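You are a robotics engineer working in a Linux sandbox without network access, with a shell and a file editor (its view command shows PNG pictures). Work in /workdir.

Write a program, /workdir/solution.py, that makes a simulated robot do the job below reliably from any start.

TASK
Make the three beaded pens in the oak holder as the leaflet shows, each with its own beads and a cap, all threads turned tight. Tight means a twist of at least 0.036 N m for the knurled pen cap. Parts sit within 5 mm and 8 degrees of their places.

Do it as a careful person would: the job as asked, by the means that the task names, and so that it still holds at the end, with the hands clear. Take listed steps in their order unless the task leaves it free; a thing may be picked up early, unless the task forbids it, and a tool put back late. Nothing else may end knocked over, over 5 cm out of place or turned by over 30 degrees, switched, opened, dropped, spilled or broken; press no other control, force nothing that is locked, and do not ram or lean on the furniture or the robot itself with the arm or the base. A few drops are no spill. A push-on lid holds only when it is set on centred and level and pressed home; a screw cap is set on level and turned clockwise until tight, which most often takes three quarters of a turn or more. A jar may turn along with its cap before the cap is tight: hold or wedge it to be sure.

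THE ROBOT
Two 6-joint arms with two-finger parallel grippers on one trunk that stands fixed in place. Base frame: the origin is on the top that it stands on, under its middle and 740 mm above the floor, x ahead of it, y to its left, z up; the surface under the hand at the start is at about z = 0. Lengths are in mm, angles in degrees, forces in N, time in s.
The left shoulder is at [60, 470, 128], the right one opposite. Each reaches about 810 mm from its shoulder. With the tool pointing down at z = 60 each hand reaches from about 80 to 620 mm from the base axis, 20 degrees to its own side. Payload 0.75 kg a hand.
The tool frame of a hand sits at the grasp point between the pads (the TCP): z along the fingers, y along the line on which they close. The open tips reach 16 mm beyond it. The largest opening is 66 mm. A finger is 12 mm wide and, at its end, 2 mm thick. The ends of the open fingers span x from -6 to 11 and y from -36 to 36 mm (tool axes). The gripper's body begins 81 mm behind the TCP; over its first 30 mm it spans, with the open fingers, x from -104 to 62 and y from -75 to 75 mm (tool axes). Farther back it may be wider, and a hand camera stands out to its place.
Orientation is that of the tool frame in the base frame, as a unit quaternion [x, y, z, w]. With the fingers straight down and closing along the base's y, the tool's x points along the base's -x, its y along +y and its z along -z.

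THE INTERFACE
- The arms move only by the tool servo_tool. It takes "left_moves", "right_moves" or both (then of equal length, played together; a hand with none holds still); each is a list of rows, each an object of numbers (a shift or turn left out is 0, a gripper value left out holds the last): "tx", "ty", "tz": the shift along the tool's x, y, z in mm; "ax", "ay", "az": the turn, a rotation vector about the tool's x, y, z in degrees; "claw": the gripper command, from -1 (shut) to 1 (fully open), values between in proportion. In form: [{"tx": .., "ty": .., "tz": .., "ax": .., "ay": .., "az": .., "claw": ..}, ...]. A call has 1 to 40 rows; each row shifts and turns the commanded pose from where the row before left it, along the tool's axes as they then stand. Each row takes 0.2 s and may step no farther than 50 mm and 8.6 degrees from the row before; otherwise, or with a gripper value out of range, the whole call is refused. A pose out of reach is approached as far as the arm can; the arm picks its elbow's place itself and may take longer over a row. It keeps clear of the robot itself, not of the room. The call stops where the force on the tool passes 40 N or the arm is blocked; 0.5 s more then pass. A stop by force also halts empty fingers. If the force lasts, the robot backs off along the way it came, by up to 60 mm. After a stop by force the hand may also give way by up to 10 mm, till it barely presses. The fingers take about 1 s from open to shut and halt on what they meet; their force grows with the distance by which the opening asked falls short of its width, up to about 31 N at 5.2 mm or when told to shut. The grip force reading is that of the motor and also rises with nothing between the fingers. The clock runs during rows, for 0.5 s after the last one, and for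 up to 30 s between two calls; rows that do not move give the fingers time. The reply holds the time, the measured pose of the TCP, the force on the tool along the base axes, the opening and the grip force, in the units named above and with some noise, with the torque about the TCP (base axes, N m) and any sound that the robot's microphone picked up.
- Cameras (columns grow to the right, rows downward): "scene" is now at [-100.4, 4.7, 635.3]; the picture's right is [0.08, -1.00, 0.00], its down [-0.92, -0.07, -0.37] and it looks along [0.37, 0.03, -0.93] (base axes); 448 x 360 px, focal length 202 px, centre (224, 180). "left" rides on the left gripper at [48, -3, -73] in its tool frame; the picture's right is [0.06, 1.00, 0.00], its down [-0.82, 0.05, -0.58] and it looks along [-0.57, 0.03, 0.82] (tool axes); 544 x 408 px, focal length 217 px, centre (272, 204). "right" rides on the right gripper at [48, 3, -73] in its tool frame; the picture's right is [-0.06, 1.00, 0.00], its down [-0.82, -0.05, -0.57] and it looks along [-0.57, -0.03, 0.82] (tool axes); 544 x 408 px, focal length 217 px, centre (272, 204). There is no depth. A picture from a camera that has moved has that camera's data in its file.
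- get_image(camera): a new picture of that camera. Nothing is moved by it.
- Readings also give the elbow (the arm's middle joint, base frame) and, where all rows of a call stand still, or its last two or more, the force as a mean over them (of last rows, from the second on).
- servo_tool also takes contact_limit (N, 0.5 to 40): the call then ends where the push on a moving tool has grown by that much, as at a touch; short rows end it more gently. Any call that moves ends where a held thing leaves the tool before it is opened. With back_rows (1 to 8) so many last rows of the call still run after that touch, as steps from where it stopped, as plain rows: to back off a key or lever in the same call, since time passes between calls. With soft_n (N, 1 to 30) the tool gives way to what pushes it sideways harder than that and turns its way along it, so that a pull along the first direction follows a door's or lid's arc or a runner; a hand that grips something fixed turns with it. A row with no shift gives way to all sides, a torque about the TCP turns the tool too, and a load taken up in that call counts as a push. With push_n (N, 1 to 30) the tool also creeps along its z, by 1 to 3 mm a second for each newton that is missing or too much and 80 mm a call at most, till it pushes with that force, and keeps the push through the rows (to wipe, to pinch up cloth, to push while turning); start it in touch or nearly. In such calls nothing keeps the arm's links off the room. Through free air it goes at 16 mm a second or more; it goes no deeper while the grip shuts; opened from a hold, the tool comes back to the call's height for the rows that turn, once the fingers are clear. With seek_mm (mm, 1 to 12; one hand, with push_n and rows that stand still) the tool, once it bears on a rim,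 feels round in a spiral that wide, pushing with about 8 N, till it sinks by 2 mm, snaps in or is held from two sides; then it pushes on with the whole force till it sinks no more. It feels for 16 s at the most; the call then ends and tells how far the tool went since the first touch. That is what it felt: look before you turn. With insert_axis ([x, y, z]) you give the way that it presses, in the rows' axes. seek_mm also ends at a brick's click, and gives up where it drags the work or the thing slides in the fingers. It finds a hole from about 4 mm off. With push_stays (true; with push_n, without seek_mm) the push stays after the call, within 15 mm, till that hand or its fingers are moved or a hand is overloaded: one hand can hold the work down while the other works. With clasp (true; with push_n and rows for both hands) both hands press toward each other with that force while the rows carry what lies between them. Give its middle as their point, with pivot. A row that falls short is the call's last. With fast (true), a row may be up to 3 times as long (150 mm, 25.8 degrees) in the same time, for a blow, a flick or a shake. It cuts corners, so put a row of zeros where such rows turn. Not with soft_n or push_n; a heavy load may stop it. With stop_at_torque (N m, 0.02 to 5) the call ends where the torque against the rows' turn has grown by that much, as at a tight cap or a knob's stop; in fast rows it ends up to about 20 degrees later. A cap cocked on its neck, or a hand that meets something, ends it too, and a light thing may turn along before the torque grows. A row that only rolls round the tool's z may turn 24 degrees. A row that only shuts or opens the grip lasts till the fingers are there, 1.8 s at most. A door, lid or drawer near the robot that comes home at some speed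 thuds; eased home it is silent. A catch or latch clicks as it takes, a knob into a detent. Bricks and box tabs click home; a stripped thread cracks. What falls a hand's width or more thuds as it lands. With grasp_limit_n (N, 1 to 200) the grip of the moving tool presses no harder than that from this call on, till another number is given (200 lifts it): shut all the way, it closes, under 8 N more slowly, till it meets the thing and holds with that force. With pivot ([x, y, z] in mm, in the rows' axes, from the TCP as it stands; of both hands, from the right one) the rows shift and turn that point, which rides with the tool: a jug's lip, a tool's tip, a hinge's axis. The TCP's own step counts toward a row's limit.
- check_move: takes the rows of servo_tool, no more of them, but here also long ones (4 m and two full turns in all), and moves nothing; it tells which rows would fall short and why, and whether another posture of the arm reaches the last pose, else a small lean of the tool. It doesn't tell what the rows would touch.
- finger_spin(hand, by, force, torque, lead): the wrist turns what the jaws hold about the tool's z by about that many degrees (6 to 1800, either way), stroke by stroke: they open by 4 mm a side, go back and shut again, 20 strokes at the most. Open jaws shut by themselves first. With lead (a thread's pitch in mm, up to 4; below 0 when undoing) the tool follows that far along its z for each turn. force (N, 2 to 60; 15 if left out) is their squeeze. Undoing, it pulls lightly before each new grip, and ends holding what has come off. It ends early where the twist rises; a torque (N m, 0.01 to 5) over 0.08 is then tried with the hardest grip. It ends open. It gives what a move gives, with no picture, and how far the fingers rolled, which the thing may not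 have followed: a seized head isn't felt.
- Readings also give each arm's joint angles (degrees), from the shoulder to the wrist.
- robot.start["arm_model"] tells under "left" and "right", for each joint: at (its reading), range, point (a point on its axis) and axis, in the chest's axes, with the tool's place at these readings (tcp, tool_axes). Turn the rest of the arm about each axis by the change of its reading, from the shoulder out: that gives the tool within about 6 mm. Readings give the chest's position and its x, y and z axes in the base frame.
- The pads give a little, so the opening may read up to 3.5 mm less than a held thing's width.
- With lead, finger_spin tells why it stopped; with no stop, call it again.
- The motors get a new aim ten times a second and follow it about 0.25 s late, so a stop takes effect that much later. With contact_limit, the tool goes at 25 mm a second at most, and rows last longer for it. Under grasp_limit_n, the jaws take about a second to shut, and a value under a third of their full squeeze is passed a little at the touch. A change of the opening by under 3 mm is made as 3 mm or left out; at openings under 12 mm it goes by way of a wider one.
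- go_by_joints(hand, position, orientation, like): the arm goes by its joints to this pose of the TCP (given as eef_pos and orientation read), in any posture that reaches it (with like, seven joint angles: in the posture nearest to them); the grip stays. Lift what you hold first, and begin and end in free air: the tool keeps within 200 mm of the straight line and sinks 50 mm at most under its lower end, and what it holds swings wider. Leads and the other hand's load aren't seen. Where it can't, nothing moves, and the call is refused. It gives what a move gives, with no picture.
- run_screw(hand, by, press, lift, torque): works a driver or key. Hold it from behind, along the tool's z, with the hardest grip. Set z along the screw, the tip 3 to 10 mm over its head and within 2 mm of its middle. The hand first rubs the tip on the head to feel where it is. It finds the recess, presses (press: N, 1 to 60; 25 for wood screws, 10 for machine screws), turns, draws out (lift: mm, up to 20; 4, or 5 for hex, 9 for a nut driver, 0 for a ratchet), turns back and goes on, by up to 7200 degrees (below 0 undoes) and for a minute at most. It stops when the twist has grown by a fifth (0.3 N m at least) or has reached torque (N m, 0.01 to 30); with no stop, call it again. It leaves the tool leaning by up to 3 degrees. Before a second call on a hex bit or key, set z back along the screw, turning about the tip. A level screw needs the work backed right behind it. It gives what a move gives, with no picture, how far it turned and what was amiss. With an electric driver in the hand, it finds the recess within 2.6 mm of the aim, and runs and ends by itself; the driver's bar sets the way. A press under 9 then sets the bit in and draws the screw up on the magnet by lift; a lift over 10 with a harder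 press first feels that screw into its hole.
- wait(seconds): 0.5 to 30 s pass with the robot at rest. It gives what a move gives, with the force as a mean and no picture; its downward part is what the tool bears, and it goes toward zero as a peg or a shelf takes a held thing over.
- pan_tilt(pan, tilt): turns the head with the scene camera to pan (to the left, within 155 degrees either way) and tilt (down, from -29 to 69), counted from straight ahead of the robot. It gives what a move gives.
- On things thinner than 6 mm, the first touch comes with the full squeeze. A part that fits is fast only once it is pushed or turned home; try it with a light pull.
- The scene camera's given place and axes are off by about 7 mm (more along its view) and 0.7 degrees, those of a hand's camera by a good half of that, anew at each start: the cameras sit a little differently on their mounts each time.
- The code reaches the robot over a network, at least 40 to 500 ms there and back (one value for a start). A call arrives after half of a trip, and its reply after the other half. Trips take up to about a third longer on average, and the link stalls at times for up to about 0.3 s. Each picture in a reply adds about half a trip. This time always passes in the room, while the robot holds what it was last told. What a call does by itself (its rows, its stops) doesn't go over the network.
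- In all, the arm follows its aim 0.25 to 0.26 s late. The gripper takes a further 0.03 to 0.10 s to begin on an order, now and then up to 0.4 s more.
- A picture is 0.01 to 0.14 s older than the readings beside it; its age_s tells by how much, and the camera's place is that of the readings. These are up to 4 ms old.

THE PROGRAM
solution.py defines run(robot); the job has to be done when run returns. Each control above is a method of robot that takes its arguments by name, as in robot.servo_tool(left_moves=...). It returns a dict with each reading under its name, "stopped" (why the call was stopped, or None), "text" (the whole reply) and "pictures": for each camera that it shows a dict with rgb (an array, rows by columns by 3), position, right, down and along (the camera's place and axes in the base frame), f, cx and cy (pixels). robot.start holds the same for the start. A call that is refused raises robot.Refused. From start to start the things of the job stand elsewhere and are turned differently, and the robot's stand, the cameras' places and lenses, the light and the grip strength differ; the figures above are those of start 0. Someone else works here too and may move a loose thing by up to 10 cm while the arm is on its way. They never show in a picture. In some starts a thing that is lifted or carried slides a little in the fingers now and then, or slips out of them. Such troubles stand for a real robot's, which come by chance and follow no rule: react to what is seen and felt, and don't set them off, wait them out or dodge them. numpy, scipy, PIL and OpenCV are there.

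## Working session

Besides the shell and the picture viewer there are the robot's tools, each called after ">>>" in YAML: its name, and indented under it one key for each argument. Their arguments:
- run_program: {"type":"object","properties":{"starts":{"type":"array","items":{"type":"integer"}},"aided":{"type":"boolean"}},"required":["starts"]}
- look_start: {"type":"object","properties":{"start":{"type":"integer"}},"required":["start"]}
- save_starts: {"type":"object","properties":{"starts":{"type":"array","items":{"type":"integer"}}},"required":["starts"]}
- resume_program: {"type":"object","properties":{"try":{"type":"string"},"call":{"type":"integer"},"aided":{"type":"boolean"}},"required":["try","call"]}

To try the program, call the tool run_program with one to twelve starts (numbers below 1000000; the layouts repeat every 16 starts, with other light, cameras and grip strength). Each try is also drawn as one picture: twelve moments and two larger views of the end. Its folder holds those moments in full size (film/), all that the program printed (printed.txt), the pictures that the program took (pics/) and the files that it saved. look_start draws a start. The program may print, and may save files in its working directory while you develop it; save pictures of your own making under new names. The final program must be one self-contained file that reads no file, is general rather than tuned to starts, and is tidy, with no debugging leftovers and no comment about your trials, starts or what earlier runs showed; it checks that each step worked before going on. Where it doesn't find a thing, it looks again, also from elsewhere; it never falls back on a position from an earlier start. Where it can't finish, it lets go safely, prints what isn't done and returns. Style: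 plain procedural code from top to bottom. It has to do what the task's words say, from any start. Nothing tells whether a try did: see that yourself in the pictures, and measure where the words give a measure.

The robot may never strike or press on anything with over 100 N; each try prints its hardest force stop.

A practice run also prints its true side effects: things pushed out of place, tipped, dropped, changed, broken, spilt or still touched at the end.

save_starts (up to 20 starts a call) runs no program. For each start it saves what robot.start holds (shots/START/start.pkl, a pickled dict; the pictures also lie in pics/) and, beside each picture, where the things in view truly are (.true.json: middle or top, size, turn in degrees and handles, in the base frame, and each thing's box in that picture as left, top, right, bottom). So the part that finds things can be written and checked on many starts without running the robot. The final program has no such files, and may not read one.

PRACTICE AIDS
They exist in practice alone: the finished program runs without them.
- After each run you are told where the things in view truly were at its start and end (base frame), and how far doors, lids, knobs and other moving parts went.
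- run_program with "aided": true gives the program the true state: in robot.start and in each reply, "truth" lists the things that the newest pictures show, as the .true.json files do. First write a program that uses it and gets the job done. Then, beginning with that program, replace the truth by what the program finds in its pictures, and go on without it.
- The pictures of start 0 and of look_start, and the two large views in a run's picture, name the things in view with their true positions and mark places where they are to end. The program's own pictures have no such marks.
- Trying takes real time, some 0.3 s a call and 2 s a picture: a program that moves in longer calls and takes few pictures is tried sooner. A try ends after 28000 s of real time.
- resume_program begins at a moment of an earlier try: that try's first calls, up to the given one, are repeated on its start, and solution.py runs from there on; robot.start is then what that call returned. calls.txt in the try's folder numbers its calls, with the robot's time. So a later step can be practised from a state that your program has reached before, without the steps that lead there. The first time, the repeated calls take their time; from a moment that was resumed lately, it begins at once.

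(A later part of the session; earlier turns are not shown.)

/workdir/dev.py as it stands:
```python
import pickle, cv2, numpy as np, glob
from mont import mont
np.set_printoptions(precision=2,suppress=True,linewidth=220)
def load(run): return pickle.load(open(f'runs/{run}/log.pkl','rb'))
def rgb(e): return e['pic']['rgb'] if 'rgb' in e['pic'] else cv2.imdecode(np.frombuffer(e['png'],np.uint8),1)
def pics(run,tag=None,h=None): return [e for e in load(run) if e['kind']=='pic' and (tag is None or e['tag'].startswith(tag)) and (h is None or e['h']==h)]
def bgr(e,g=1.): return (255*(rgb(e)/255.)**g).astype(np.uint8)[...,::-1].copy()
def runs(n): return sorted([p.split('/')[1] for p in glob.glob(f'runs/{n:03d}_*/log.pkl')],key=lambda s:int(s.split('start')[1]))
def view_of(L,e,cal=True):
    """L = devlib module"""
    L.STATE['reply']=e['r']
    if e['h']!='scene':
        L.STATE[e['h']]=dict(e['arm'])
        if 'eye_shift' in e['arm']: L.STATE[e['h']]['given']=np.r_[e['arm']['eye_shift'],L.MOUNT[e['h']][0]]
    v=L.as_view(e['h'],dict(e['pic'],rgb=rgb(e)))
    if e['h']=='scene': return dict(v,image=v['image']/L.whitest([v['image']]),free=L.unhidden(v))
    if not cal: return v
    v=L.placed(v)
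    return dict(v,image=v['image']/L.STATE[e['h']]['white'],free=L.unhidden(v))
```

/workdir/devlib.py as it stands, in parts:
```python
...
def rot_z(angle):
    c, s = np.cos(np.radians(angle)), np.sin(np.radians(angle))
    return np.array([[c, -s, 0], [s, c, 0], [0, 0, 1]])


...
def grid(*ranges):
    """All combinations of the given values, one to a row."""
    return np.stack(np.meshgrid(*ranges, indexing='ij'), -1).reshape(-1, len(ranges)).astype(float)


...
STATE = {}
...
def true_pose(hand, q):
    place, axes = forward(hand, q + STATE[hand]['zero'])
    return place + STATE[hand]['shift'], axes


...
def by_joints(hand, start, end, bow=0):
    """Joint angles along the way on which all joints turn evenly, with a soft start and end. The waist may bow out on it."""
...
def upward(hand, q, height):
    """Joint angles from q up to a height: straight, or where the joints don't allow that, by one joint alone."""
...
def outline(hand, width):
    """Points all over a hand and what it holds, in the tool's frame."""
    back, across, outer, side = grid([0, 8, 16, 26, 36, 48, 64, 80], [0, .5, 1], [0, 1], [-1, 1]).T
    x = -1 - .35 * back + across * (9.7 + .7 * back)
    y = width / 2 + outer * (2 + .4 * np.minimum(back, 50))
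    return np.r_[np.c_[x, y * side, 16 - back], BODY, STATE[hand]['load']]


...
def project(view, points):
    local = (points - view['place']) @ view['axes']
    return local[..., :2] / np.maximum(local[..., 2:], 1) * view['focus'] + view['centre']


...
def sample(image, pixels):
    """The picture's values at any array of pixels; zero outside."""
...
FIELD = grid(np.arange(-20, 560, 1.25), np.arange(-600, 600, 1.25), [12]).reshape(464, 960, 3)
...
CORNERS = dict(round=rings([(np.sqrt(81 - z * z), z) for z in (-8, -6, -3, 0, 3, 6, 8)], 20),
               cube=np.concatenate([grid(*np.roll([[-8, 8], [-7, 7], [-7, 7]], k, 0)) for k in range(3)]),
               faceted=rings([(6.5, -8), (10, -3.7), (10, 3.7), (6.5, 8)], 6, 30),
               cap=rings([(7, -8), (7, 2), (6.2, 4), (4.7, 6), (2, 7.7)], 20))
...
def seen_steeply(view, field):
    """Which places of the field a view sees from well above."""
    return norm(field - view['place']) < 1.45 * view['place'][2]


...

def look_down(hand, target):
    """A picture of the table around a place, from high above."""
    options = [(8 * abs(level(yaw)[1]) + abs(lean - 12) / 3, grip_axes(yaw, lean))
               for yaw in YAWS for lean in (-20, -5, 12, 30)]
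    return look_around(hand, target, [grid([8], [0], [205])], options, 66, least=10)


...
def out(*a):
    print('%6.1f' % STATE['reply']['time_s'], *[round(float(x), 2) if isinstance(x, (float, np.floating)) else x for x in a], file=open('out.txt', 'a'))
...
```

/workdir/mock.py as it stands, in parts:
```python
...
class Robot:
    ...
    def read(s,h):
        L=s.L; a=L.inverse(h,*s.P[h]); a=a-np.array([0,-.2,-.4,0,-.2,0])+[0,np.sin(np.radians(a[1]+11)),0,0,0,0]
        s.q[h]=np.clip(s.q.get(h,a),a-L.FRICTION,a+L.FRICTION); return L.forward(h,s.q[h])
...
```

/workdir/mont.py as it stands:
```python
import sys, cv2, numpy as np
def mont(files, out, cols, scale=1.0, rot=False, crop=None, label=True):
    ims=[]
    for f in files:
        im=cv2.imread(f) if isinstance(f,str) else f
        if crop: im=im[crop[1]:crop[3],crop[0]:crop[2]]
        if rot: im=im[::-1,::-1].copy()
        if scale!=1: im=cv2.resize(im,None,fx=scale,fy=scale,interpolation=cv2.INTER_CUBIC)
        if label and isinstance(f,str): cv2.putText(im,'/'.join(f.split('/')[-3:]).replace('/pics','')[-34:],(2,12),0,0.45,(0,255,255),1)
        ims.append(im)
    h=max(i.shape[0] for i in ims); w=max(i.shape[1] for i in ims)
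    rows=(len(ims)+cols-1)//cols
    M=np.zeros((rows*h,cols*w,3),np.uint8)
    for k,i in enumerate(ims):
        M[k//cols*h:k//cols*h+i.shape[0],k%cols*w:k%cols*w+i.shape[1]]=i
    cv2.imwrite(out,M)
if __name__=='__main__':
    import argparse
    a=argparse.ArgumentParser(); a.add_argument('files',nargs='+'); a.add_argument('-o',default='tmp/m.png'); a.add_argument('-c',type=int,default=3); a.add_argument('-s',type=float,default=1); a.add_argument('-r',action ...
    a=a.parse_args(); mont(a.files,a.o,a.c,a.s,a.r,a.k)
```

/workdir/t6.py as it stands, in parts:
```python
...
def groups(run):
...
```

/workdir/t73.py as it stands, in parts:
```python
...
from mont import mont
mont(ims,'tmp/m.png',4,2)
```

```bash
cd /workdir && cat > t82.py <<'E'
import sys
from dev import *
import devlib as L
run=sys.argv[1]; t0,t1=map(float,sys.argv[2:4])
G=load(run)
pic=[e for e in G if e['kind']=='pic' and e['h']=='right' and e['r']['time_s']<t0][-1]
L.STATE['right']=dict(pic['arm']); L.STATE['right']['load']=L.HELD+L.CORNERS['cube']
M=[e for e in G if e['kind']=='move' and t0<=e['r']['time_s']<=t1]
a,b=M[0]['q'],M[1]['q']
print(a,b,M[1]['path'])
for bow,height in L.grid([0,12],[0,60,110]):
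    up,down=L.upward('right',a,height),L.upward('right',b,height)[::-1]
    across=L.by_joints('right',up[-1],down[0],bow)
    z=[L.true_pose('right',q)[0][2] for q in across]
    print(bow,height,len(across),np.round(z))
    sh=L.outline('right',18)
    print('   low',np.round([ (L.true_pose('right',q)[0]+sh@L.true_pose('right',q)[1].T)[:,2].min() for q in across]))
E
python t82.py 045_start118 703 710; python t82.py 045_start70 639 647; grep -n -E "^ *(70[0-9]|71[01])\.|70[0-9]\.[0-9] s" runs/045_start118/calls.txt | cut -c1-300 | head; head -3 runs/045_start118/calls.txt | cut -c1-300
```

```text
[ 70.81   3.83 131.08 -48.26  56.88 -60.22] [  22.05   14.32  117.56   37.48   75.88 -140.69] [[  25.35    7.78  114.37   31.77   83.01 -130.28]
 [  23.78    8.19  113.96   34.36   83.6  -132.35]
 [  22.31    8.57  113.57   36.78   84.16 -134.28]
 [  22.31   10.16  114.69   37.01   82.03 -135.97]
 [  22.31   12.51  115.99   37.42   79.17 -138.28]
 [  22.31   15.06  117.03   37.94   76.38 -140.61]]
0.0 0.0 21 [48. 44. 41. 38. 34. 30. 26. 23. 21. 19. 19. 20. 22. 26. 30. 34. 39. 43. 48. 52. 56.]
   low [31. 27. 23. 19. 15. 11.  7.  3.  1. -0. -1. -1.  1.  4.  8. 13. 17. 22. 27. 31. 36.]
0.0 60.0 21 [57. 53. 50. 46. 42. 38. 34. 30. 27. 26. 25. 26. 28. 31. 35. 39. 43. 48. 52. 56. 60.]
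   low [40. 36. 32. 27. 23. 18. 14. 10.  8.  6.  5.  5.  7. 10. 13. 18. 22. 27. 31. 36. 40.]
0.0 110.0 20 [106. 102.  98.  93.  89.  84.  80.  76.  74.  73.  73.  75.  78.  82.  87.  92.  97. 101. 106. 110.]
   low [89. 84. 80. 75. 70. 65. 60. 57. 54. 53. 53. 54. 57. 61. 66. 71. 76. 80. 85. 90.]
12.0 0.0 23 [48. 45. 42. 39. 35. 32. 28. 25. 22. 20. 19. 19. 20. 22. 25. 28. 32. 36. 40. 44. 48. 52. 56.]
   low [31. 28. 24. 21. 17. 13.  9.  6.  3.  1. -0. -1. -1.  1.  3.  6. 10. 15. 19. 23. 28. 32. 36.]
12.0 60.0 23 [57. 54. 51. 47. 44. 40. 36. 32. 29. 27. 26. 25. 26. 28. 30. 33. 37. 41. 45. 49. 53. 56. 60.]
   low [40. 36. 33. 29. 25. 21. 17. 13. 10.  7.  6.  5.  5.  6.  9. 12. 15. 20. 24. 28. 32. 36. 40.]
12.0 110.0 23 [107. 103.  99.  96.  92.  88.  84.  80.  77.  74.  73.  73.  74.  76.  78.  82.  86.  90.  94.  98. 102. 106. 110.]
   low [89. 86. 82. 77. 73. 69. 64. 60. 57. 55. 54. 53. 53. 54. 57. 60. 64. 69. 73. 78. 82. 86. 90.]
[ 37.59  17.41 111.26 -39.64  70.3  -54.52] [ 36.57   1.31 137.57 -74.22  37.74 113.27] [[ 36.74   1.75 135.   -70.13  41.23  96.8 ]
 [ 36.72   1.36 135.65 -70.96  40.41 100.9 ]
 [ 36.7    1.   136.26 -71.73  39.65 104.7 ]
 [ 36.68   0.67 136.83 -72.46  38.93 108.29]
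 [ 36.66   0.34 137.39 -73.17  38.23 111.78]
 [ 36.66   1.17 137.66 -74.56  37.9  113.53]]
0.0 0.0 29 [49. 50. 50. 51. 51. 52. 52. 53. 53. 54. 55. 55. 56. 56. 57. 57. 57. 57. 57. 57. 57. 57. 56. 56. 56. 55. 55. 55. 54.]
   low [32. 32. 33. 33. 33. 33. 34. 34. 34. 35. 36. 36. 36. 37. 37. 36. 36. 36. 36. 36. 36. 35. 35. 35. 35. 35. 35. 34. 34.]
0.0 60.0 29 [60. 60. 61. 61. 61. 62. 62. 62. 63. 63. 64. 64. 64. 65. 65. 65. 65. 65. 64. 64. 64. 63. 63. 62. 62. 61. 61. 60. 60.]
   low [43. 43. 43. 43. 43. 43. 44. 44. 44. 44. 45. 45. 45. 45. 45. 44. 44. 43. 43. 43. 42. 42. 42. 41. 41. 41. 40. 40. 40.]
0.0 110.0 28 [110. 110. 110. 110. 111. 111. 111. 111. 111. 112. 112. 112. 112. 112. 112. 113. 112. 112. 112. 112. 112. 112. 111. 111. 111. 111. 110. 110.]
   low [93. 93. 93. 93. 93. 92. 92. 92. 92. 93. 93. 93. 93. 93. 92. 92. 91. 91. 91. 91. 90. 90. 90. 90. 90. 90. 90. 90.]
12.0 0.0 33 [49. 50. 50. 50. 51. 51. 52. 52. 53. 53. 54. 54. 55. 55. 56. 56. 57. 57. 57. 57. 57. 57. 57. 57. 57. 56. 56. 56. 56. 55. 55. 55. 54.]
   low [32. 32. 33. 33. 33. 33. 33. 34. 34. 34. 35. 35. 36. 36. 37. 37. 37. 36. 36. 36. 36. 36. 36. 36. 35. 35. 35. 35. 35. 35. 35. 34. 34.]
12.0 60.0 33 [60. 60. 61. 61. 61. 61. 62. 62. 62. 63. 63. 63. 64. 64. 64. 65. 65. 65. 65. 65. 65. 64. 64. 64. 63. 63. 62. 62. 62. 61. 61. 60. 60.]
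   low [43. 43. 43. 43. 43. 43. 43. 44. 44. 44. 44. 45. 45. 45. 45. 45. 45. 44. 44. 44. 43. 43. 43. 42. 42. 42. 41. 41. 41. 41. 40. 40. 40.]
12.0 110.0 33 [110. 110. 110. 110. 111. 111. 111. 111. 111. 111. 112. 112. 112. 112. 112. 112. 112. 113. 113. 113. 112. 112. 112. 112. 112. 112. 111. 111. 111. 111. 110. 110. 110.]
   low [93. 93. 93. 93. 93. 93. 92. 92. 92. 92. 92. 93. 93. 93. 93. 93. 93. 92. 92. 91. 91. 91. 91. 91. 90. 90. 90. 90. 90. 90. 90. 90. 90.]
383:383 700.7 s servo_tool
384:384 702.2 s servo_tool
385:385 703.5 s servo_tool
386:386 709.5 s servo_tool
901:901 1701.7 s servo_tool
902:902 1703.6 s servo_tool
903:903 1705.5 s servo_tool
904:904 1707.5 s servo_tool
905:905 1709.4 s servo_tool
1 1.0 s go_by_joints
2 1.9 s go_by_joints
3 5.8 s servo_tool
```

```bash
cd /workdir && cat runs/045_start118/printed.txt | head -20; python - <<'E'
from dev import *
ims=[]
for run,ts in (('045_start70',(613.3,634.5,660.5)),('045_start118',(682.4,698.5,733.7))):
    for e in pics(run):
        if any(abs(e['r']['time_s']-t)<.05 for t in ts):
            im=bgr(e)[::-1,::-1].copy(); cv2.putText(im,f"{run} {e['r']['time_s']} {e['tag']}",(2,12),0,.45,(0,255,255)); ims.append(im)
mont(ims,'tmp/m.png',3)
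E
```

```text
the right hand has no way to [ 193. -382.    8.]
the right hand has no way to [ 193. -382.    8.]
the right hand does not get to its place
no pink part was found
the left hand has no proper hold of its part
All three pens are beaded, and their caps are tight.
```

View /workdir/tmp/m.png

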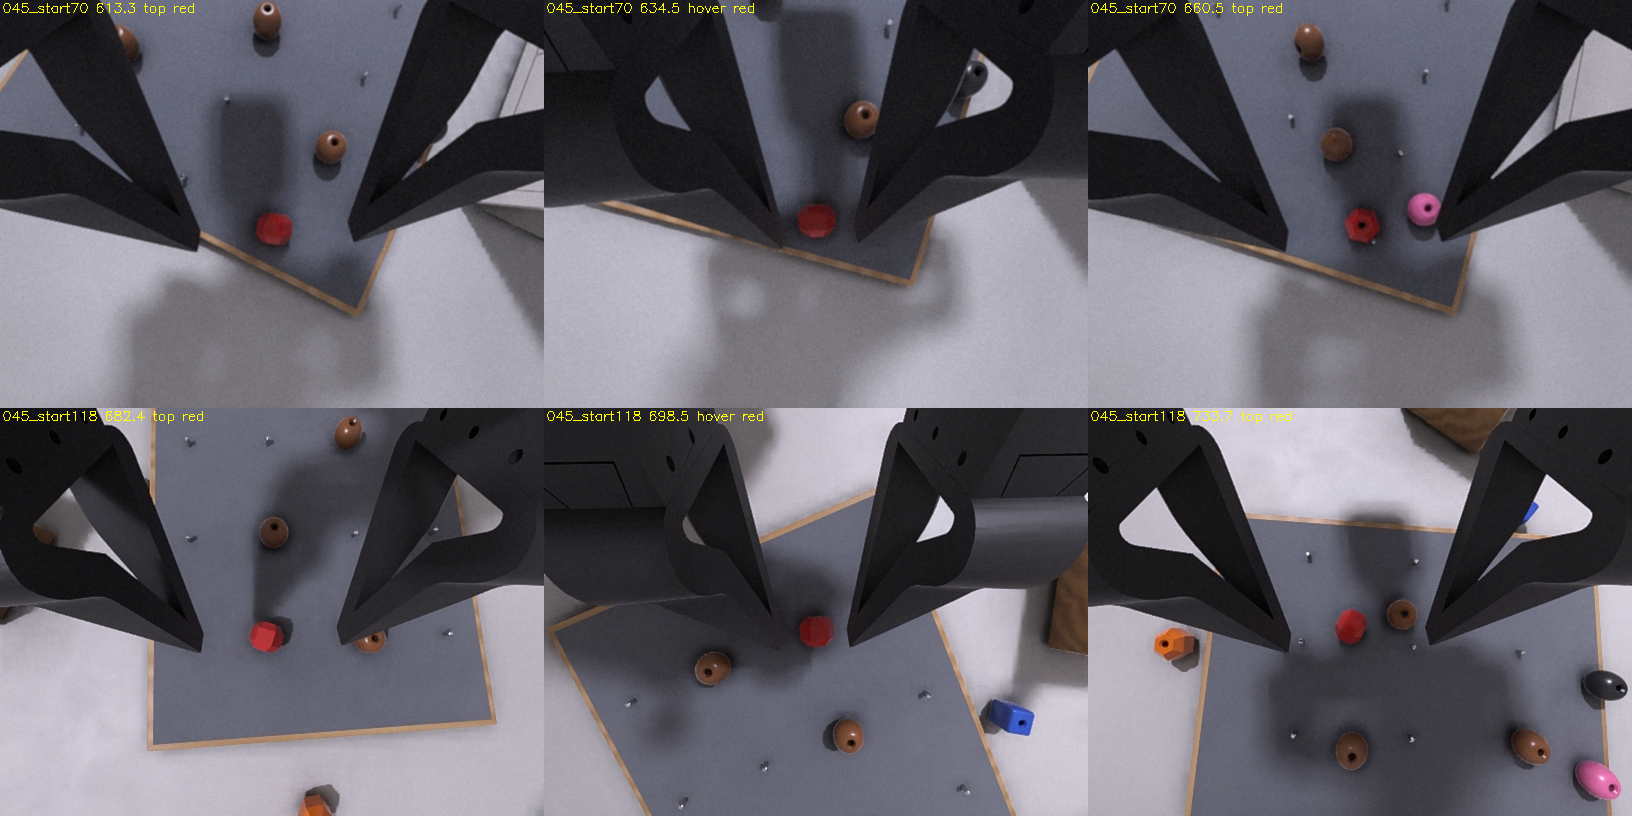

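```bash
cd /workdir && cat src/d_parts.py
```

```text
# ---------------------------------------------------------------- beads and caps

LEAN = 29  # of a hand whose camera is straight above what it holds
HELD = np.array([3., 0, 10])  # where the middle of a bead or cap is held, in the tool's frame
HUES = dict(purple=271, pink=334, red=1, orange=23, brown=22, yellow=49, green=121, blue=226, teal=172)
SHAPES = dict(purple='round', pink='round', black='round', brown='round', white='cube', yellow='cube', blue='cube',
              orange='faceted', red='faceted', green='faceted', cap='cap')
LOOK_ALIKE = dict(white='cap', cap='white')
FIELD = grid(np.arange(-20, 560, 1.25), np.arange(-600, 600, 1.25), [12]).reshape(464, 960, 3)


def rings(profile, count, turned=0):
    """Corners of a body with count sides, from the (radius, height) pairs of its profile."""
    return np.array([radius * level(turned + angle) + height * UP
                     for radius, height in profile for angle in np.arange(count) * 360 / count])


CORNERS = dict(round=rings([(np.sqrt(81 - z * z), z) for z in (-8, -6, -3, 0, 3, 6, 8)], 20),
               cube=np.concatenate([grid(*np.roll([[-8, 8], [-7, 7], [-7, 7]], k, 0)) for k in range(3)]),
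               faceted=rings([(6.5, -8), (10, -3.7), (10, 3.7), (6.5, 8)], 6, 30),
               cap=rings([(7, -8), (7, 2), (6.2, 4), (4.7, 6), (2, 7.7)], 20))
LYING = rot_y(90)
RESTING = dict(round=[np.eye(3)],
               cube=[rot_z(yaw) for yaw in range(0, 90, 9)],
               faceted=[rot_z(yaw) for yaw in range(0, 60, 10)] + [rot_z(yaw) @ LYING for yaw in range(0, 180, 10)],
               cap=[np.eye(3)] + [rot_z(yaw) @ LYING for yaw in range(0, 360, 12)])


def ramp(values, low, high):
    return np.clip((values - low) / (high - low), 0, 1)


def likeness(colours, kind):
    """How well colours fit a kind of part, from zero to one."""
    flat = cv2.cvtColor(colours.reshape(-1, 1, 3).astype(np.float32), cv2.COLOR_RGB2HSV)
    hue, saturation, value = np.moveaxis(flat.reshape(colours.shape), -1, 0)
    if kind not in HUES:
        bright = dict(white=ramp(value, .3, .5), cap=ramp(value, .12, .3), black=ramp(value, .36, .24))[kind]
        return bright * ramp(saturation * value / (value + .15), .24, .12)
    strong = dict(orange=ramp(saturation, .57, .67), brown=ramp(saturation, .67, .6) * ramp(value, .75, .62)).get(kind, 1)
    width = 24 if kind in ('green', 'blue', 'purple', 'teal') else 15
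    return ramp(np.abs(wrap(hue - HUES[kind])), width, 7) * ramp(saturation, .22, .36) * strong


def changes(image, blur):
    """How fast the colours change from pixel to pixel, as a tensor: xx, xy and yy."""
    soft = cv2.GaussianBlur(np.log(image + .12), (0, 0), blur)
    dx, dy = (cv2.Sobel(soft, cv2.CV_32F, *way) / 8 for way in ((1, 0), (0, 1)))
    return np.dstack([(dx * dx).mean(2), (dx * dy).mean(2), (dy * dy).mean(2)])


def edge_strength(tensor, normal):
    """By how much the colours change faster along a normal than across it."""
    x, y = normal[..., 0], normal[..., 1]
    along = tensor[..., 0] * x * x + 2 * tensor[..., 1] * x * y + tensor[..., 2] * y * y
    across = tensor[..., 0] + tensor[..., 2] - along
    return np.maximum(np.sqrt(np.abs(along)) - np.sqrt(np.abs(across)) / 2, 0)


def disc(inner, outer):
    """A kernel that takes the mean over a ring of the table's map."""
    radius = norm(grid(np.arange(-14, 15), np.arange(-14, 15))).reshape(29, 29) * 1.25
    kernel = ((radius >= inner) & (radius <= outer)).astype(np.float32)
    return kernel / kernel.sum()


def seen_steeply(view, field):
    """Which places of the field a view sees from well above."""
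    return norm(field - view['place']) < 1.45 * view['place'][2]


def chart(views, field):
    """Maps of how much each place of the field looks like each kind of part, and like bare felt."""
    counts = np.zeros(field.shape[:2], np.float32)
    maps = {kind: counts.copy() for kind in (*SHAPES, 'felt')}
    for view in views:
        seen = seen_steeply(view, field)
        area = ndimage.find_objects(seen.astype(int))[0]
        pixels = project(view, field[area])
        flat, free = sample(view['image'], pixels), sample(view['free'], pixels)
        tensor, sides = changes(flat, .7), []
        for angle in np.arange(16) * 22.5:
            normal = level(angle)[:2].astype(np.float32)
            strength = edge_strength(tensor, normal)
            shifts = [np.c_[np.eye(2), -normal * radius / 1.25] for radius in (6.8, 8, 9.2, 10.5)]
            sides.append(np.max([cv2.warpAffine(strength, shift, free.shape[::-1]) for shift in shifts], 0))
        outlined = np.sort(sides, 0)[:8].mean(0)
        weight = (ndimage.minimum_filter(free, 17, mode='constant') > .99) * seen[area]
        counts[area] += weight
        grey = ramp(flat.max(2), .65, .55) * ramp(np.ptp(flat, axis=2), .15, .1)
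        maps['felt'][area] += cv2.filter2D(grey, -1, disc(0, 17)) ** 4 * weight
        for kind in SHAPES:
            like = likeness(flat, kind)
            score = cv2.filter2D(like, -1, disc(2.5, 6.5))
            if kind in HUES:
                score = score - 2 * cv2.filter2D(like, -1, disc(14, 17))
            else:
                score = score ** 3 * np.sqrt(outlined / .1).clip(0, 1.3)
            maps[kind][area] += cv2.dilate(score.clip(0), np.ones((3, 3))) * weight
    return {kind: cv2.GaussianBlur(maps[kind] / (counts + .25), (0, 0), 1.5) for kind in maps}


def silhouette(view, corners, centre):
    """Pixels round a convex body, counted from that of its centre, and the outward normals there."""
    hull = cv2.convexHull((project(view, centre + corners) - project(view, centre)).astype(np.float32))[:, 0]
    sides = np.roll(hull, -1, 0) - hull
    ends = np.cumsum(norm(sides))
    marks = (np.arange(36) + .5) / 36 * ends[-1]
    k = np.searchsorted(ends, marks)
    return hull[k] + sides[k] * (1 - (ends[k] - marks) / norm(sides[k]))[:, None], unit(sides[k, ::-1] * [1, -1])


def lit(view):
    """Zero where the picture is much darker than round about, as in a part's shadow, else one."""
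    value = view['image'].max(2)
    around = cv2.medianBlur((170 * value).clip(0, 255).astype(np.uint8), 61).astype(np.float32) / 170
    return ramp(value / (around + .01), .5, .75)


def outline_shows(values, normals):
    """How clearly an outline shows at each of its points, from the changes of colour there."""
    return np.sqrt(edge_strength(values, normals).clip(0, .16) / .1)


def upright(kind):
    """The turns in which a part can stand."""
    return [axes for axes in RESTING[SHAPES[kind]] if axes[2, 2] > .9]


def fit_part(views, kind, near, span, heights, turns=None):
    """The pose near a place in which a part's outline and colour fit the pictures best. A pale part's shadow is left out."""
    layers = [np.dstack([changes(view['image'], .9), view['free']]) for view in views]
    likes = [likeness(view['image'], kind) for view in views]
    trusts = [lit(view) if kind in LOOK_ALIKE else np.ones_like(view['free']) for view in views]
    corners = CORNERS[SHAPES[kind]]

    def best_of(centres, turns):
        found = []
        for axes in turns:
            clear, trusted, colour, shown = np.zeros((4, len(centres)))
            for view, layer, like, trust in zip(views, layers, likes, trusts):
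                rim, normals = silhouette(view, corners @ axes.T, centres.mean(0))
                middles = project(view, centres)[:, None]
                values = sample(layer, middles + rim)
                shows = outline_shows(values, normals) * values[..., 3]
                clear += shows.sum(1)
                trusted += (shows * sample(trust, middles + .8 * rim)).sum(1)
                shown += values[..., 3].sum(1)
                colour += sample(like, middles + .7 * rim[::2]).mean(1) / len(views)
            shown = np.maximum(shown, 20 * len(views))
            score = trusted / shown + colour
            k = score.argmax()
            found.append(dict(kind=kind, centre=centres[k], axes=axes, clear=clear[k] / shown[k], score=score[k]))
        return max(found, key=lambda fit: fit['score'])

    steps = np.arange(-span, span + .1, 1)
    part = best_of(grid(near[0] + steps, near[1] + steps, heights), turns or RESTING[SHAPES[kind]])
    for step in (.5, .2, .1):
        steps = np.arange(-2, 3) * step
        part = best_of(part['centre'] + grid(steps, steps, 2 * steps if len(heights) > 1 else [0]),
                       [rot_z(6 * yaw) @ part['axes'] for yaw in steps])
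    centre, body = part['centre'], corners @ part['axes'].T
    inside = [sample(like, project(view, centre) + .8 * silhouette(view, body, centre)[0]) for view, like in zip(views, likes)]
    return dict(part, colour=np.percentile(inside, 25 if kind == 'cap' else 60))


def fit_cap(views, near, heights):
    """The pose of a cap near a place. It glitters, unlike flat things, and if it lies, its knurl's lines show its axis."""
    steps = np.arange(-8, 8.1, .4)
    top = grid(steps, steps, [5]).reshape(41, 41, 3)
    standing = fit_part(views, 'cap', near, 9, heights, upright('cap'))
    tensors = [changes(sample(view['image'], project(view, standing['centre'] + top)), .5) for view in views]
    yy, xy, xx = np.mean(tensors, 0)[norm(top[..., :2]) < 6].mean(0)
    axis = heading([xx - yy, 2 * xy]) / 2 + 90
    lying = fit_part(views, 'cap', near, 9, heights, [rot_z(axis + yaw) @ LYING for yaw in (0, 180)])
    cap = lying if lying['score'] + np.hypot(xx - yy, 2 * xy) / (xx + yy) - .38 > standing['score'] else standing
    out('   cap', np.sqrt(xx + yy), np.hypot(xx - yy, 2 * xy) / (xx + yy), standing['score'], lying['score'])  #DEV
    return dict(cap, clear=cap['clear'] + 3 * min(np.sqrt(xx + yy) - .05, .05))


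def fits(part):
    """Whether a fitted part is really there."""
    return part['clear'] > .6 and part['colour'] > .5


def find_hole(views, centre, ends):
    """Of the directions in which a bead's hole may end, the one at which a dark spot shows best, and its contrast."""
    across = unit(np.cross(ends, [.8, .6, .013]))
    ring = np.stack([across * c + np.cross(ends, across) * s for c, s, _ in map(level, range(0, 360, 45))], 1)
    total, weights = np.zeros((2, len(ends)))
    for view in views:
        value, toward = view['image'].max(2), unit(view['place'] - centre)
        facing = ends @ toward
        outer = ends * np.sign(facing)[:, None]
        inside = sample(value, project(view, centre + 7.3 * outer[:, None] + 1.1 * ring)).mean(1)
        around = np.percentile(sample(value, project(view, centre + 7.6 * outer[:, None] + 3.9 * ring)), 25, axis=1)
        weight = ramp(np.abs(facing), .35, .7)
        total, weights = total + weight * (around - inside) / (around + .04), weights + weight
    contrast = total / np.maximum(weights, .7)
    return ends[contrast.argmax()], contrast.max()
```

```bash
cd /workdir && grep -n "def \|^[A-Z_]* =" src/c_see.py; sed -n 1,140p src/c_see.py
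```

```text
3:def mount(side):
9:MOUNT = {hand: mount(SIDE[hand]) for hand in HANDS}
14:def take(camera):
21:def as_view(camera, picture):
31:def fit_given_place(views):
39:def placed(view):
47:def in_tool(view):
52:def project(view, points):
57:def ray(view, pixels):
62:def at_height(view, pixels, height):
67:def sample(image, pixels):
76:def unhidden(view):
90:def whitest(images):
97:def look(hand):
103:def look_at(hand, target, axes, spot, width=None):
109:def look_around(hand, target, choices, options, width, least=1):
120:def edge(start, end, inside, count):
127:def find_edges(view, values, edges, reach):
146:def misfit(view, points, found, normals):
156:def tints(view):
162:def from_holder(view, holder):
168:def holder_edges(eye):
186:def spot_holder(view, near, span, yaws):
203:def stripe_side(views, holder):
205:    def redness(trial):
212:def match_holder(view, holder, reach):
218:def fit_holder(views, holder):
220:    def misfits(trial, matches):
232:def note_holder(holder):
240:def socket(colour):
246:def find_holder(hand):
267:def finger_edges(width):
276:def set_errors(hand, errors):
282:def match_fingers(views):
296:def adjust(views, holder):
312:    def misfits(unknowns, matches, noise):
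336:def calibration_postures(hand, target, count):
351:def overview():
358:def note_clutter(scene):
370:def calibrate():
# ---------------------------------------------------------------- pictures

def mount(side):
    """Nominal place and axes (right, down, along) of a hand's camera in the tool's frame."""
    axes = [[.059 * side, -.8168, -.5738], [.9983, .0484 * side, .034 * side], [0, -.575, .8182]]
    return np.array([47.75, -2.9 * side, -73.4]), Rotation.from_matrix(axes).as_matrix()


MOUNT = {hand: mount(SIDE[hand]) for hand in HANDS}
TIP_FAR, TIP_NEAR = np.array([-1.08, -.07, 15.1]), np.array([8.63, .38, 16.64])  # corners of a finger's end
EDGE_FAR, EDGE_NEAR = np.array([-.373, .106, -1]), np.array([.188, .476, -1])  # its edges from there on


def take(camera):
    """A new picture, with the camera's pose as the robot gives it."""
    reply = STATE['robot'].get_image(camera=camera)
    log_pic(camera, reply)  #DEV
    return as_view(camera, reply['pictures'][camera])


def as_view(camera, picture):
    """A picture in the form used here. That of a hand's camera also holds the hand's last readings."""
    axes = Rotation.from_matrix(np.transpose([picture['right'], picture['down'], picture['along']])).as_matrix()
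    view = dict(image=picture['rgb'].astype(np.float32), place=np.array(picture['position'], float), axes=axes,
                focus=picture['f'], centre=np.array([picture['cx'], picture['cy']]) - .5)
    if camera in HANDS:
        view.update(hand=camera, reading=read_pose(camera), opening=opening(camera))
    return view


def fit_given_place(views):
    """The offsets, in the base frame and in the tool's, at which a camera's given place lies from the tool's reading."""
    rows = np.concatenate([np.c_[np.eye(3), view['reading'][1]] for view in views])
    offsets = np.concatenate([view['place'] - view['reading'][0] for view in views])
    nominal = np.r_[0, 0, 0, MOUNT[views[0]['hand']][0]]
    return least_squares(lambda given: rows @ given - offsets, nominal, loss='soft_l1', f_scale=.3).x


def placed(view):
    """The view with the pose that its camera truly had. Its given pose tells what the joints read at that moment."""
    hand, arm = view['hand'], STATE[view['hand']]
    axes = view['axes'] @ MOUNT[hand][1].T
    place, axes = true_pose(hand, inverse(hand, view['place'] - np.c_[np.eye(3), axes] @ arm['given'], axes))
    return dict(view, place=place + axes @ arm['eye'], axes=axes @ arm['eye_axes'])


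def in_tool(view):
    """The view with its camera's pose in the tool's frame."""
    return dict(view, place=STATE[view['hand']]['eye'], axes=STATE[view['hand']]['eye_axes'])


def project(view, points):
    local = (points - view['place']) @ view['axes']
    return local[..., :2] / np.maximum(local[..., 2:], 1) * view['focus'] + view['centre']


def ray(view, pixels):
    flat = (np.asarray(pixels, float) - view['centre']) / view['focus']
    return unit(np.concatenate([flat, np.ones_like(flat[..., :1])], -1) @ view['axes'].T)


def at_height(view, pixels, height):
    way = ray(view, pixels)
    return view['place'] + way * (height - view['place'][2]) / np.minimum(way[..., 2:], -.05)


def sample(image, pixels):
    """The picture's values at any array of pixels; zero outside."""
    flat = pixels.reshape(-1, 2).astype(np.float32)
    padded = np.zeros((-len(flat) % 1000 + len(flat), 2), np.float32)
    padded[:len(flat)] = flat
    values = cv2.remap(image, padded.reshape(-1, 1000, 2), None, cv2.INTER_LINEAR)
    return values.reshape(len(padded), -1)[:len(flat)].reshape(pixels.shape[:-1] + image.shape[2:])


def unhidden(view):
    """One where the picture is clear of the fingers and of its own border, else zero."""
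    free = np.zeros(view['image'].shape[:2], np.float32)
    free[3:-3, 3:-3] = 1
    if 'hand' in view:
        knee = TIP_NEAR + 44 * EDGE_NEAR
        finger = np.array([TIP_FAR + 80 * EDGE_FAR, TIP_FAR, TIP_NEAR, knee, knee + [7, 45, -6], [-31, 90, -65]])
        for side in (-1, 1):
            corners = project(in_tool(view), (finger + [0, view['opening'] / 2, 0]) * [1, side, 1]).round().astype(np.int32)
            cv2.fillPoly(free, [corners], 0)
            cv2.polylines(free, [corners], True, 0, 5)
    return free


def whitest(images):
    """The colour that the white table has in these pictures."""
    pixels = np.concatenate([image[::4, ::4].reshape(-1, 3) for image in images])
    pixels = pixels[pixels.max(1) < 252]
    return np.median(pixels[pixels.min(1) > np.percentile(pixels.min(1), 75)], 0)


def look(hand):
    """A new picture of a calibrated hand camera, in which white is one."""
    view = placed(take(hand))
    return dict(view, image=view['image'] / STATE[hand]['white'], free=unhidden(view))


def look_at(hand, target, axes, spot, width=None):
    """A picture with the target at a given spot of the tool's frame."""
    travel(hand, viewpoint(hand, target, axes, spot), width)
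    return look(hand)


def look_around(hand, target, choices, options, width, least=1):
    """Pictures with the target at each of some spots of the tool's frame: the first choice of spots that there is room for."""
    for spots in choices:
        try:
            axes = choose(hand, target, spots, options, width, least=least)
        except NoWay:
            continue
        return [look_at(hand, target, axes, spot, width) for spot in spots]
    raise NoWay('the %s hand gets no view of %s' % (hand, np.round(target)))


def edge(start, end, inside, count):
    """Points along a straight edge, with its direction and a point on the inner side."""
    start, end = np.array(start, float), np.array(end, float)
    points = start + np.linspace(.06, .94, count)[:, None] * (end - start)
    return np.stack([points, np.tile(unit(end - start), (count, 1)), np.tile(inside, (count, 1))])


def find_edges(view, values, edges, reach):
    """Where the values fall off outward near a model's edges: model points, pixels found and their normals."""
    points, ways, insides = edges
    pixels = project(view, points)
    along = unit(project(view, points + ways / 10) - pixels)
    normals = along[:, ::-1] * [1, -1]
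    normals *= np.sign(((pixels - project(view, insides)) * normals).sum(1))[:, None]
    steps = np.arange(-reach - 1.5, reach + 1.6, .5)
    lines = pixels[:, None] + steps[:, None] * normals[:, None]
    profile = np.mean([sample(values, lines + k * along[:, None]) for k in (-.7, 0, .7)], 0)
    fall, steps = profile[:, :-4] - profile[:, 4:], steps[2:-2]
    best = np.argmax(fall[:, 1:-1] * np.exp(-.5 * (steps[1:-1] / reach) ** 2), 1) + 1
    before, peak, after = (fall[np.arange(len(best)), best + k] for k in (-1, 0, 1))
    shift = steps[best] + np.clip((before - after) / np.minimum(before - 2 * peak + after, -1e-6), -2, 2) / 4
```

```bash
cd /workdir && cat > t83.py <<'E'
import sys
from dev import *
import devlib as L
ims=[]
for run in sys.argv[1:]:
    P=[e for e in pics(run,'survey') if e['r']['time_s']<200 and 'look_down' in e['by']]
    tot=np.zeros(L.FIELD.shape[:2],np.float32); cnt=tot.copy(); mx=tot.copy()
    for e in P:
        v=view_of(L,e)
        field=L.FIELD
        px=L.project(v,field)
        th=cv2.morphologyEx(v['image'].max(2),cv2.MORPH_TOPHAT,np.ones((7,7)))
        w=L.sample(v['free'],px)*L.seen_steeply(v,field)
        s=cv2.dilate(L.sample(th,px),np.ones((5,5)))
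        tot+=s*w; cnt+=w
    m=tot/(cnt+.25)
    im=(np.clip(m/.3,0,1)*255).astype(np.uint8)[130:440,130:830][::-1,::-1]
    im=cv2.cvtColor(im,cv2.COLOR_GRAY2BGR); cv2.putText(im,run,(2,12),0,.45,(0,255,255)); ims.append(im)
mont(ims,'tmp/m.png',2)
E
python t83.py 045_start70 045_start118 045_start60 045_start61 045_start113 045_start115 045_start116 045_start119
```

```text
(no output)
```

View /workdir/tmp/m.png

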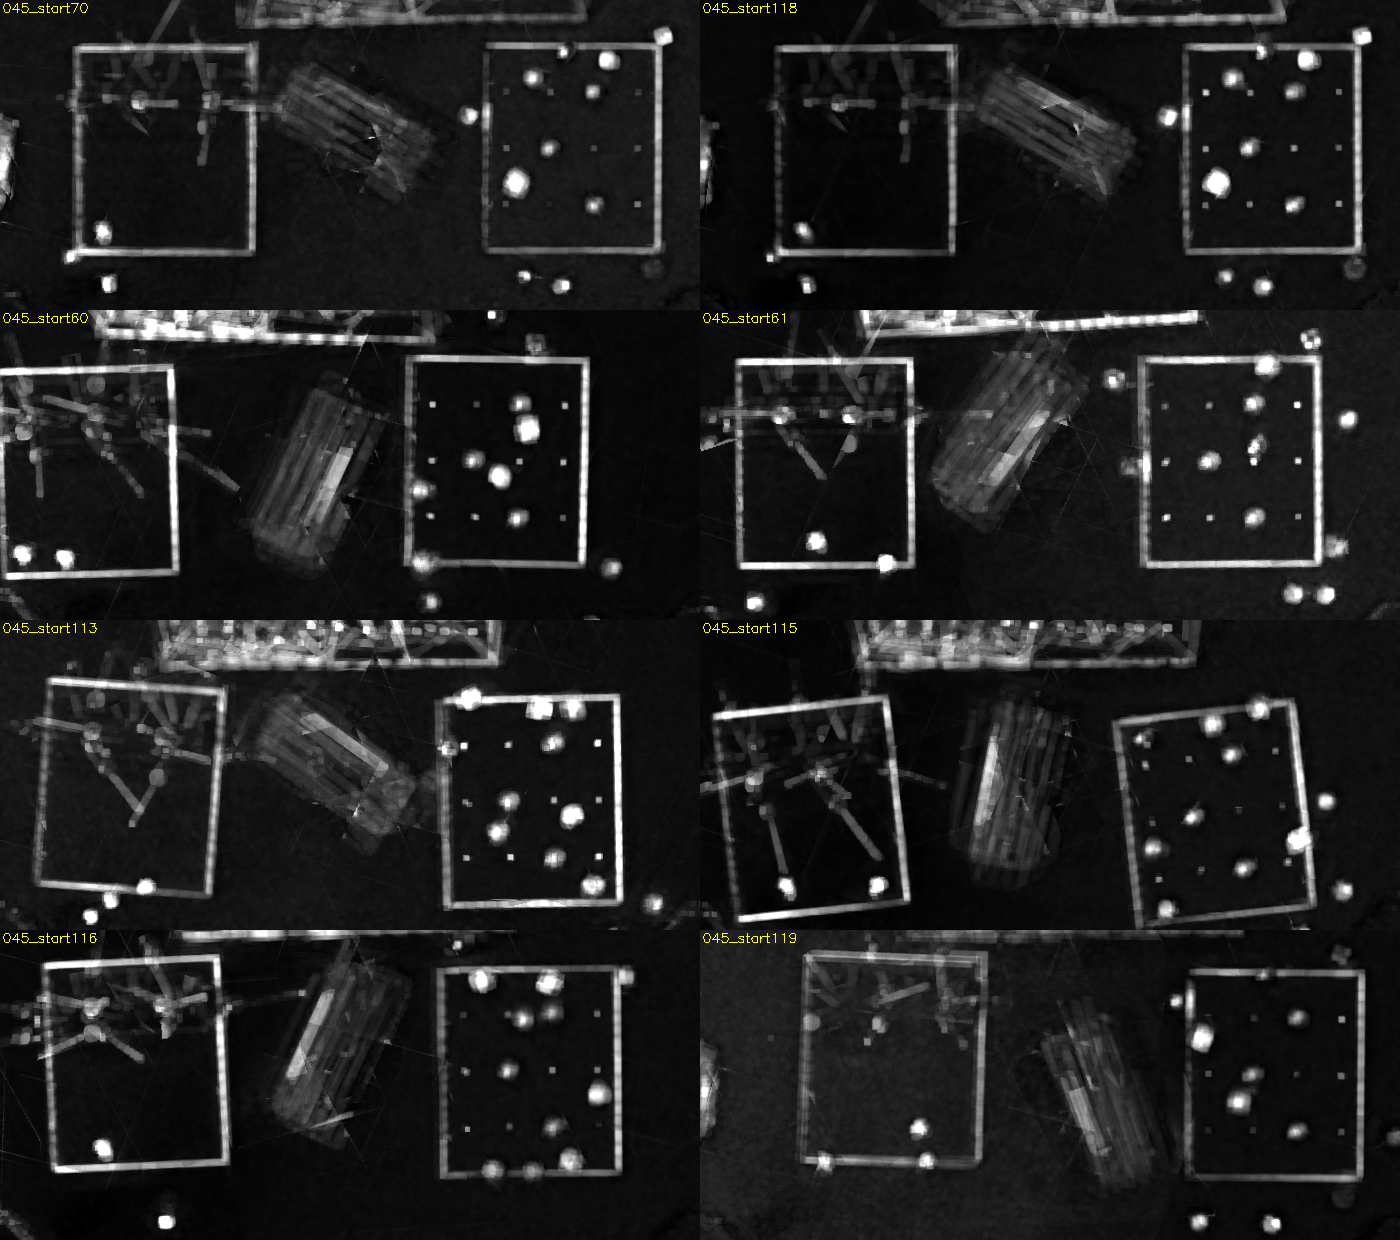

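```bash
cd /workdir && cat > t84.py <<'E'
import re,glob,numpy as np
import devlib as L
np.set_printoptions(precision=1,suppress=True,linewidth=200)
A=[]
for f in sorted(glob.glob('runs/04[235]_*/out.txt')):
    s=open(f).read()
    m=re.search(r'board right ([\d.]+) \[ *([-\d.]+) +([-\d.]+) +[-\d. ]+\] ([-\d.]+)',s)
    b=re.search(r'found brown\n.*peaks (.*)',s)
    sc,x,y,yaw=map(float,m.groups())
    P=np.array([[p[1]-x,p[2]-y,0] for p in eval(b.group(1))[:3]])@L.rot_z(yaw)
    P=P[np.argsort(P[:,0])][:,:2]
    print(f[5:-8],sc,yaw,P.ravel()); A.append(P.ravel())
print(np.median(A,0),np.std(A,0))
E
python t84.py
```

```text
042_start21 0.65 0.5 [-70.  -28.6   0.5  27.7  70.  -27.9]
042_start26 0.7 0.0 [-72. -26.  -1.  28.  70. -28.]
042_start37 0.62 0.5 [-68.8 -28.7   1.7  27.7  71.3 -27.9]
042_start42 0.65 0.0 [-71. -26.  -1.  28.  70. -28.]
042_start53 0.73 0.5 [-70.7 -27.4   1.7  28.   71.3 -28.6]
042_start58 0.46 0.0 [-69.8 -26.    0.2  29.   71.2 -28. ]
043_start100 0.7 0.5 [-70.7 -26.9   1.7  28.5  72.3 -27.1]
043_start102 0.72 0.0 [-69.8 -27.2   1.2  27.8  71.2 -27.2]
043_start103 0.72 0.0 [-70.8 -27.5   0.2  27.5  71.2 -28.5]
043_start105 0.71 -0.5 [-69.5 -28.6   1.   28.   70.5 -28.4]
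043_start106 0.67 0.0 [-71. -26.  -1.  28.  70. -28.]
043_start107 0.56 0.0 [-71.2 -26.2   0.8  28.8  72.8 -27.2]
043_start109 0.65 0.5 [-71.3 -28.6   0.2  27.7  70.8 -26.9]
043_start110 0.67 0.0 [-69.5 -27.2   1.5  27.8  72.5 -28.2]
043_start111 0.66 -0.5 [-71.3 -26.9   1.2  28.8  71.7 -27.6]
043_start26 0.69 0.0 [-69.8 -28.    0.2  28.   71.2 -28. ]
043_start96 0.68 0.0 [-71.8 -27.5   0.2  27.5  71.2 -28.5]
043_start98 0.63 0.0 [-70.2 -27.5   0.8  27.5  70.8 -28.5]
045_start113 0.65 1.0 [-71.  -26.   -0.   27.8  72.  -27.5]
045_start115 0.62 6.0 [-70.8 -28.   -0.7  27.   70.  -27.7]
045_start116 0.7 0.5 [-70.  -26.9   0.5  27.5  71.  -28.1]
045_start118 0.68 0.0 [-69.8 -27.2   0.2  27.8  70.2 -27.2]
045_start119 0.69 -0.5 [-69.5 -28.1   0.   27.5  70.5 -27.9]
045_start120 0.72 0.0 [-71.  -26.8   0.   29.2  71.  -26.8]
045_start121 0.69 -1.0 [-69.3 -29.2  -0.2  28.   70.7 -27.8]
045_start124 0.65 -1.0 [-70.6 -25.7  -0.5  28.5  70.5 -27.3]
045_start127 0.69 -0.5 [-70.  -27.1   0.5  27.5  73.  -27.9]
045_start60 0.72 -1.0 [-69.6 -26.    1.5  28.3  71.5 -26.5]
045_start61 0.66 0.5 [-71.2 -26.6   0.3  28.7  70.8 -26.9]
045_start70 0.69 0.0 [-69.8 -27.2   1.2  27.8  71.2 -27.2]
[-70.4 -27.2   0.3  27.9  71.1 -27.9] [0.8 1.  0.8 0.5 0.8 0.6]
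```

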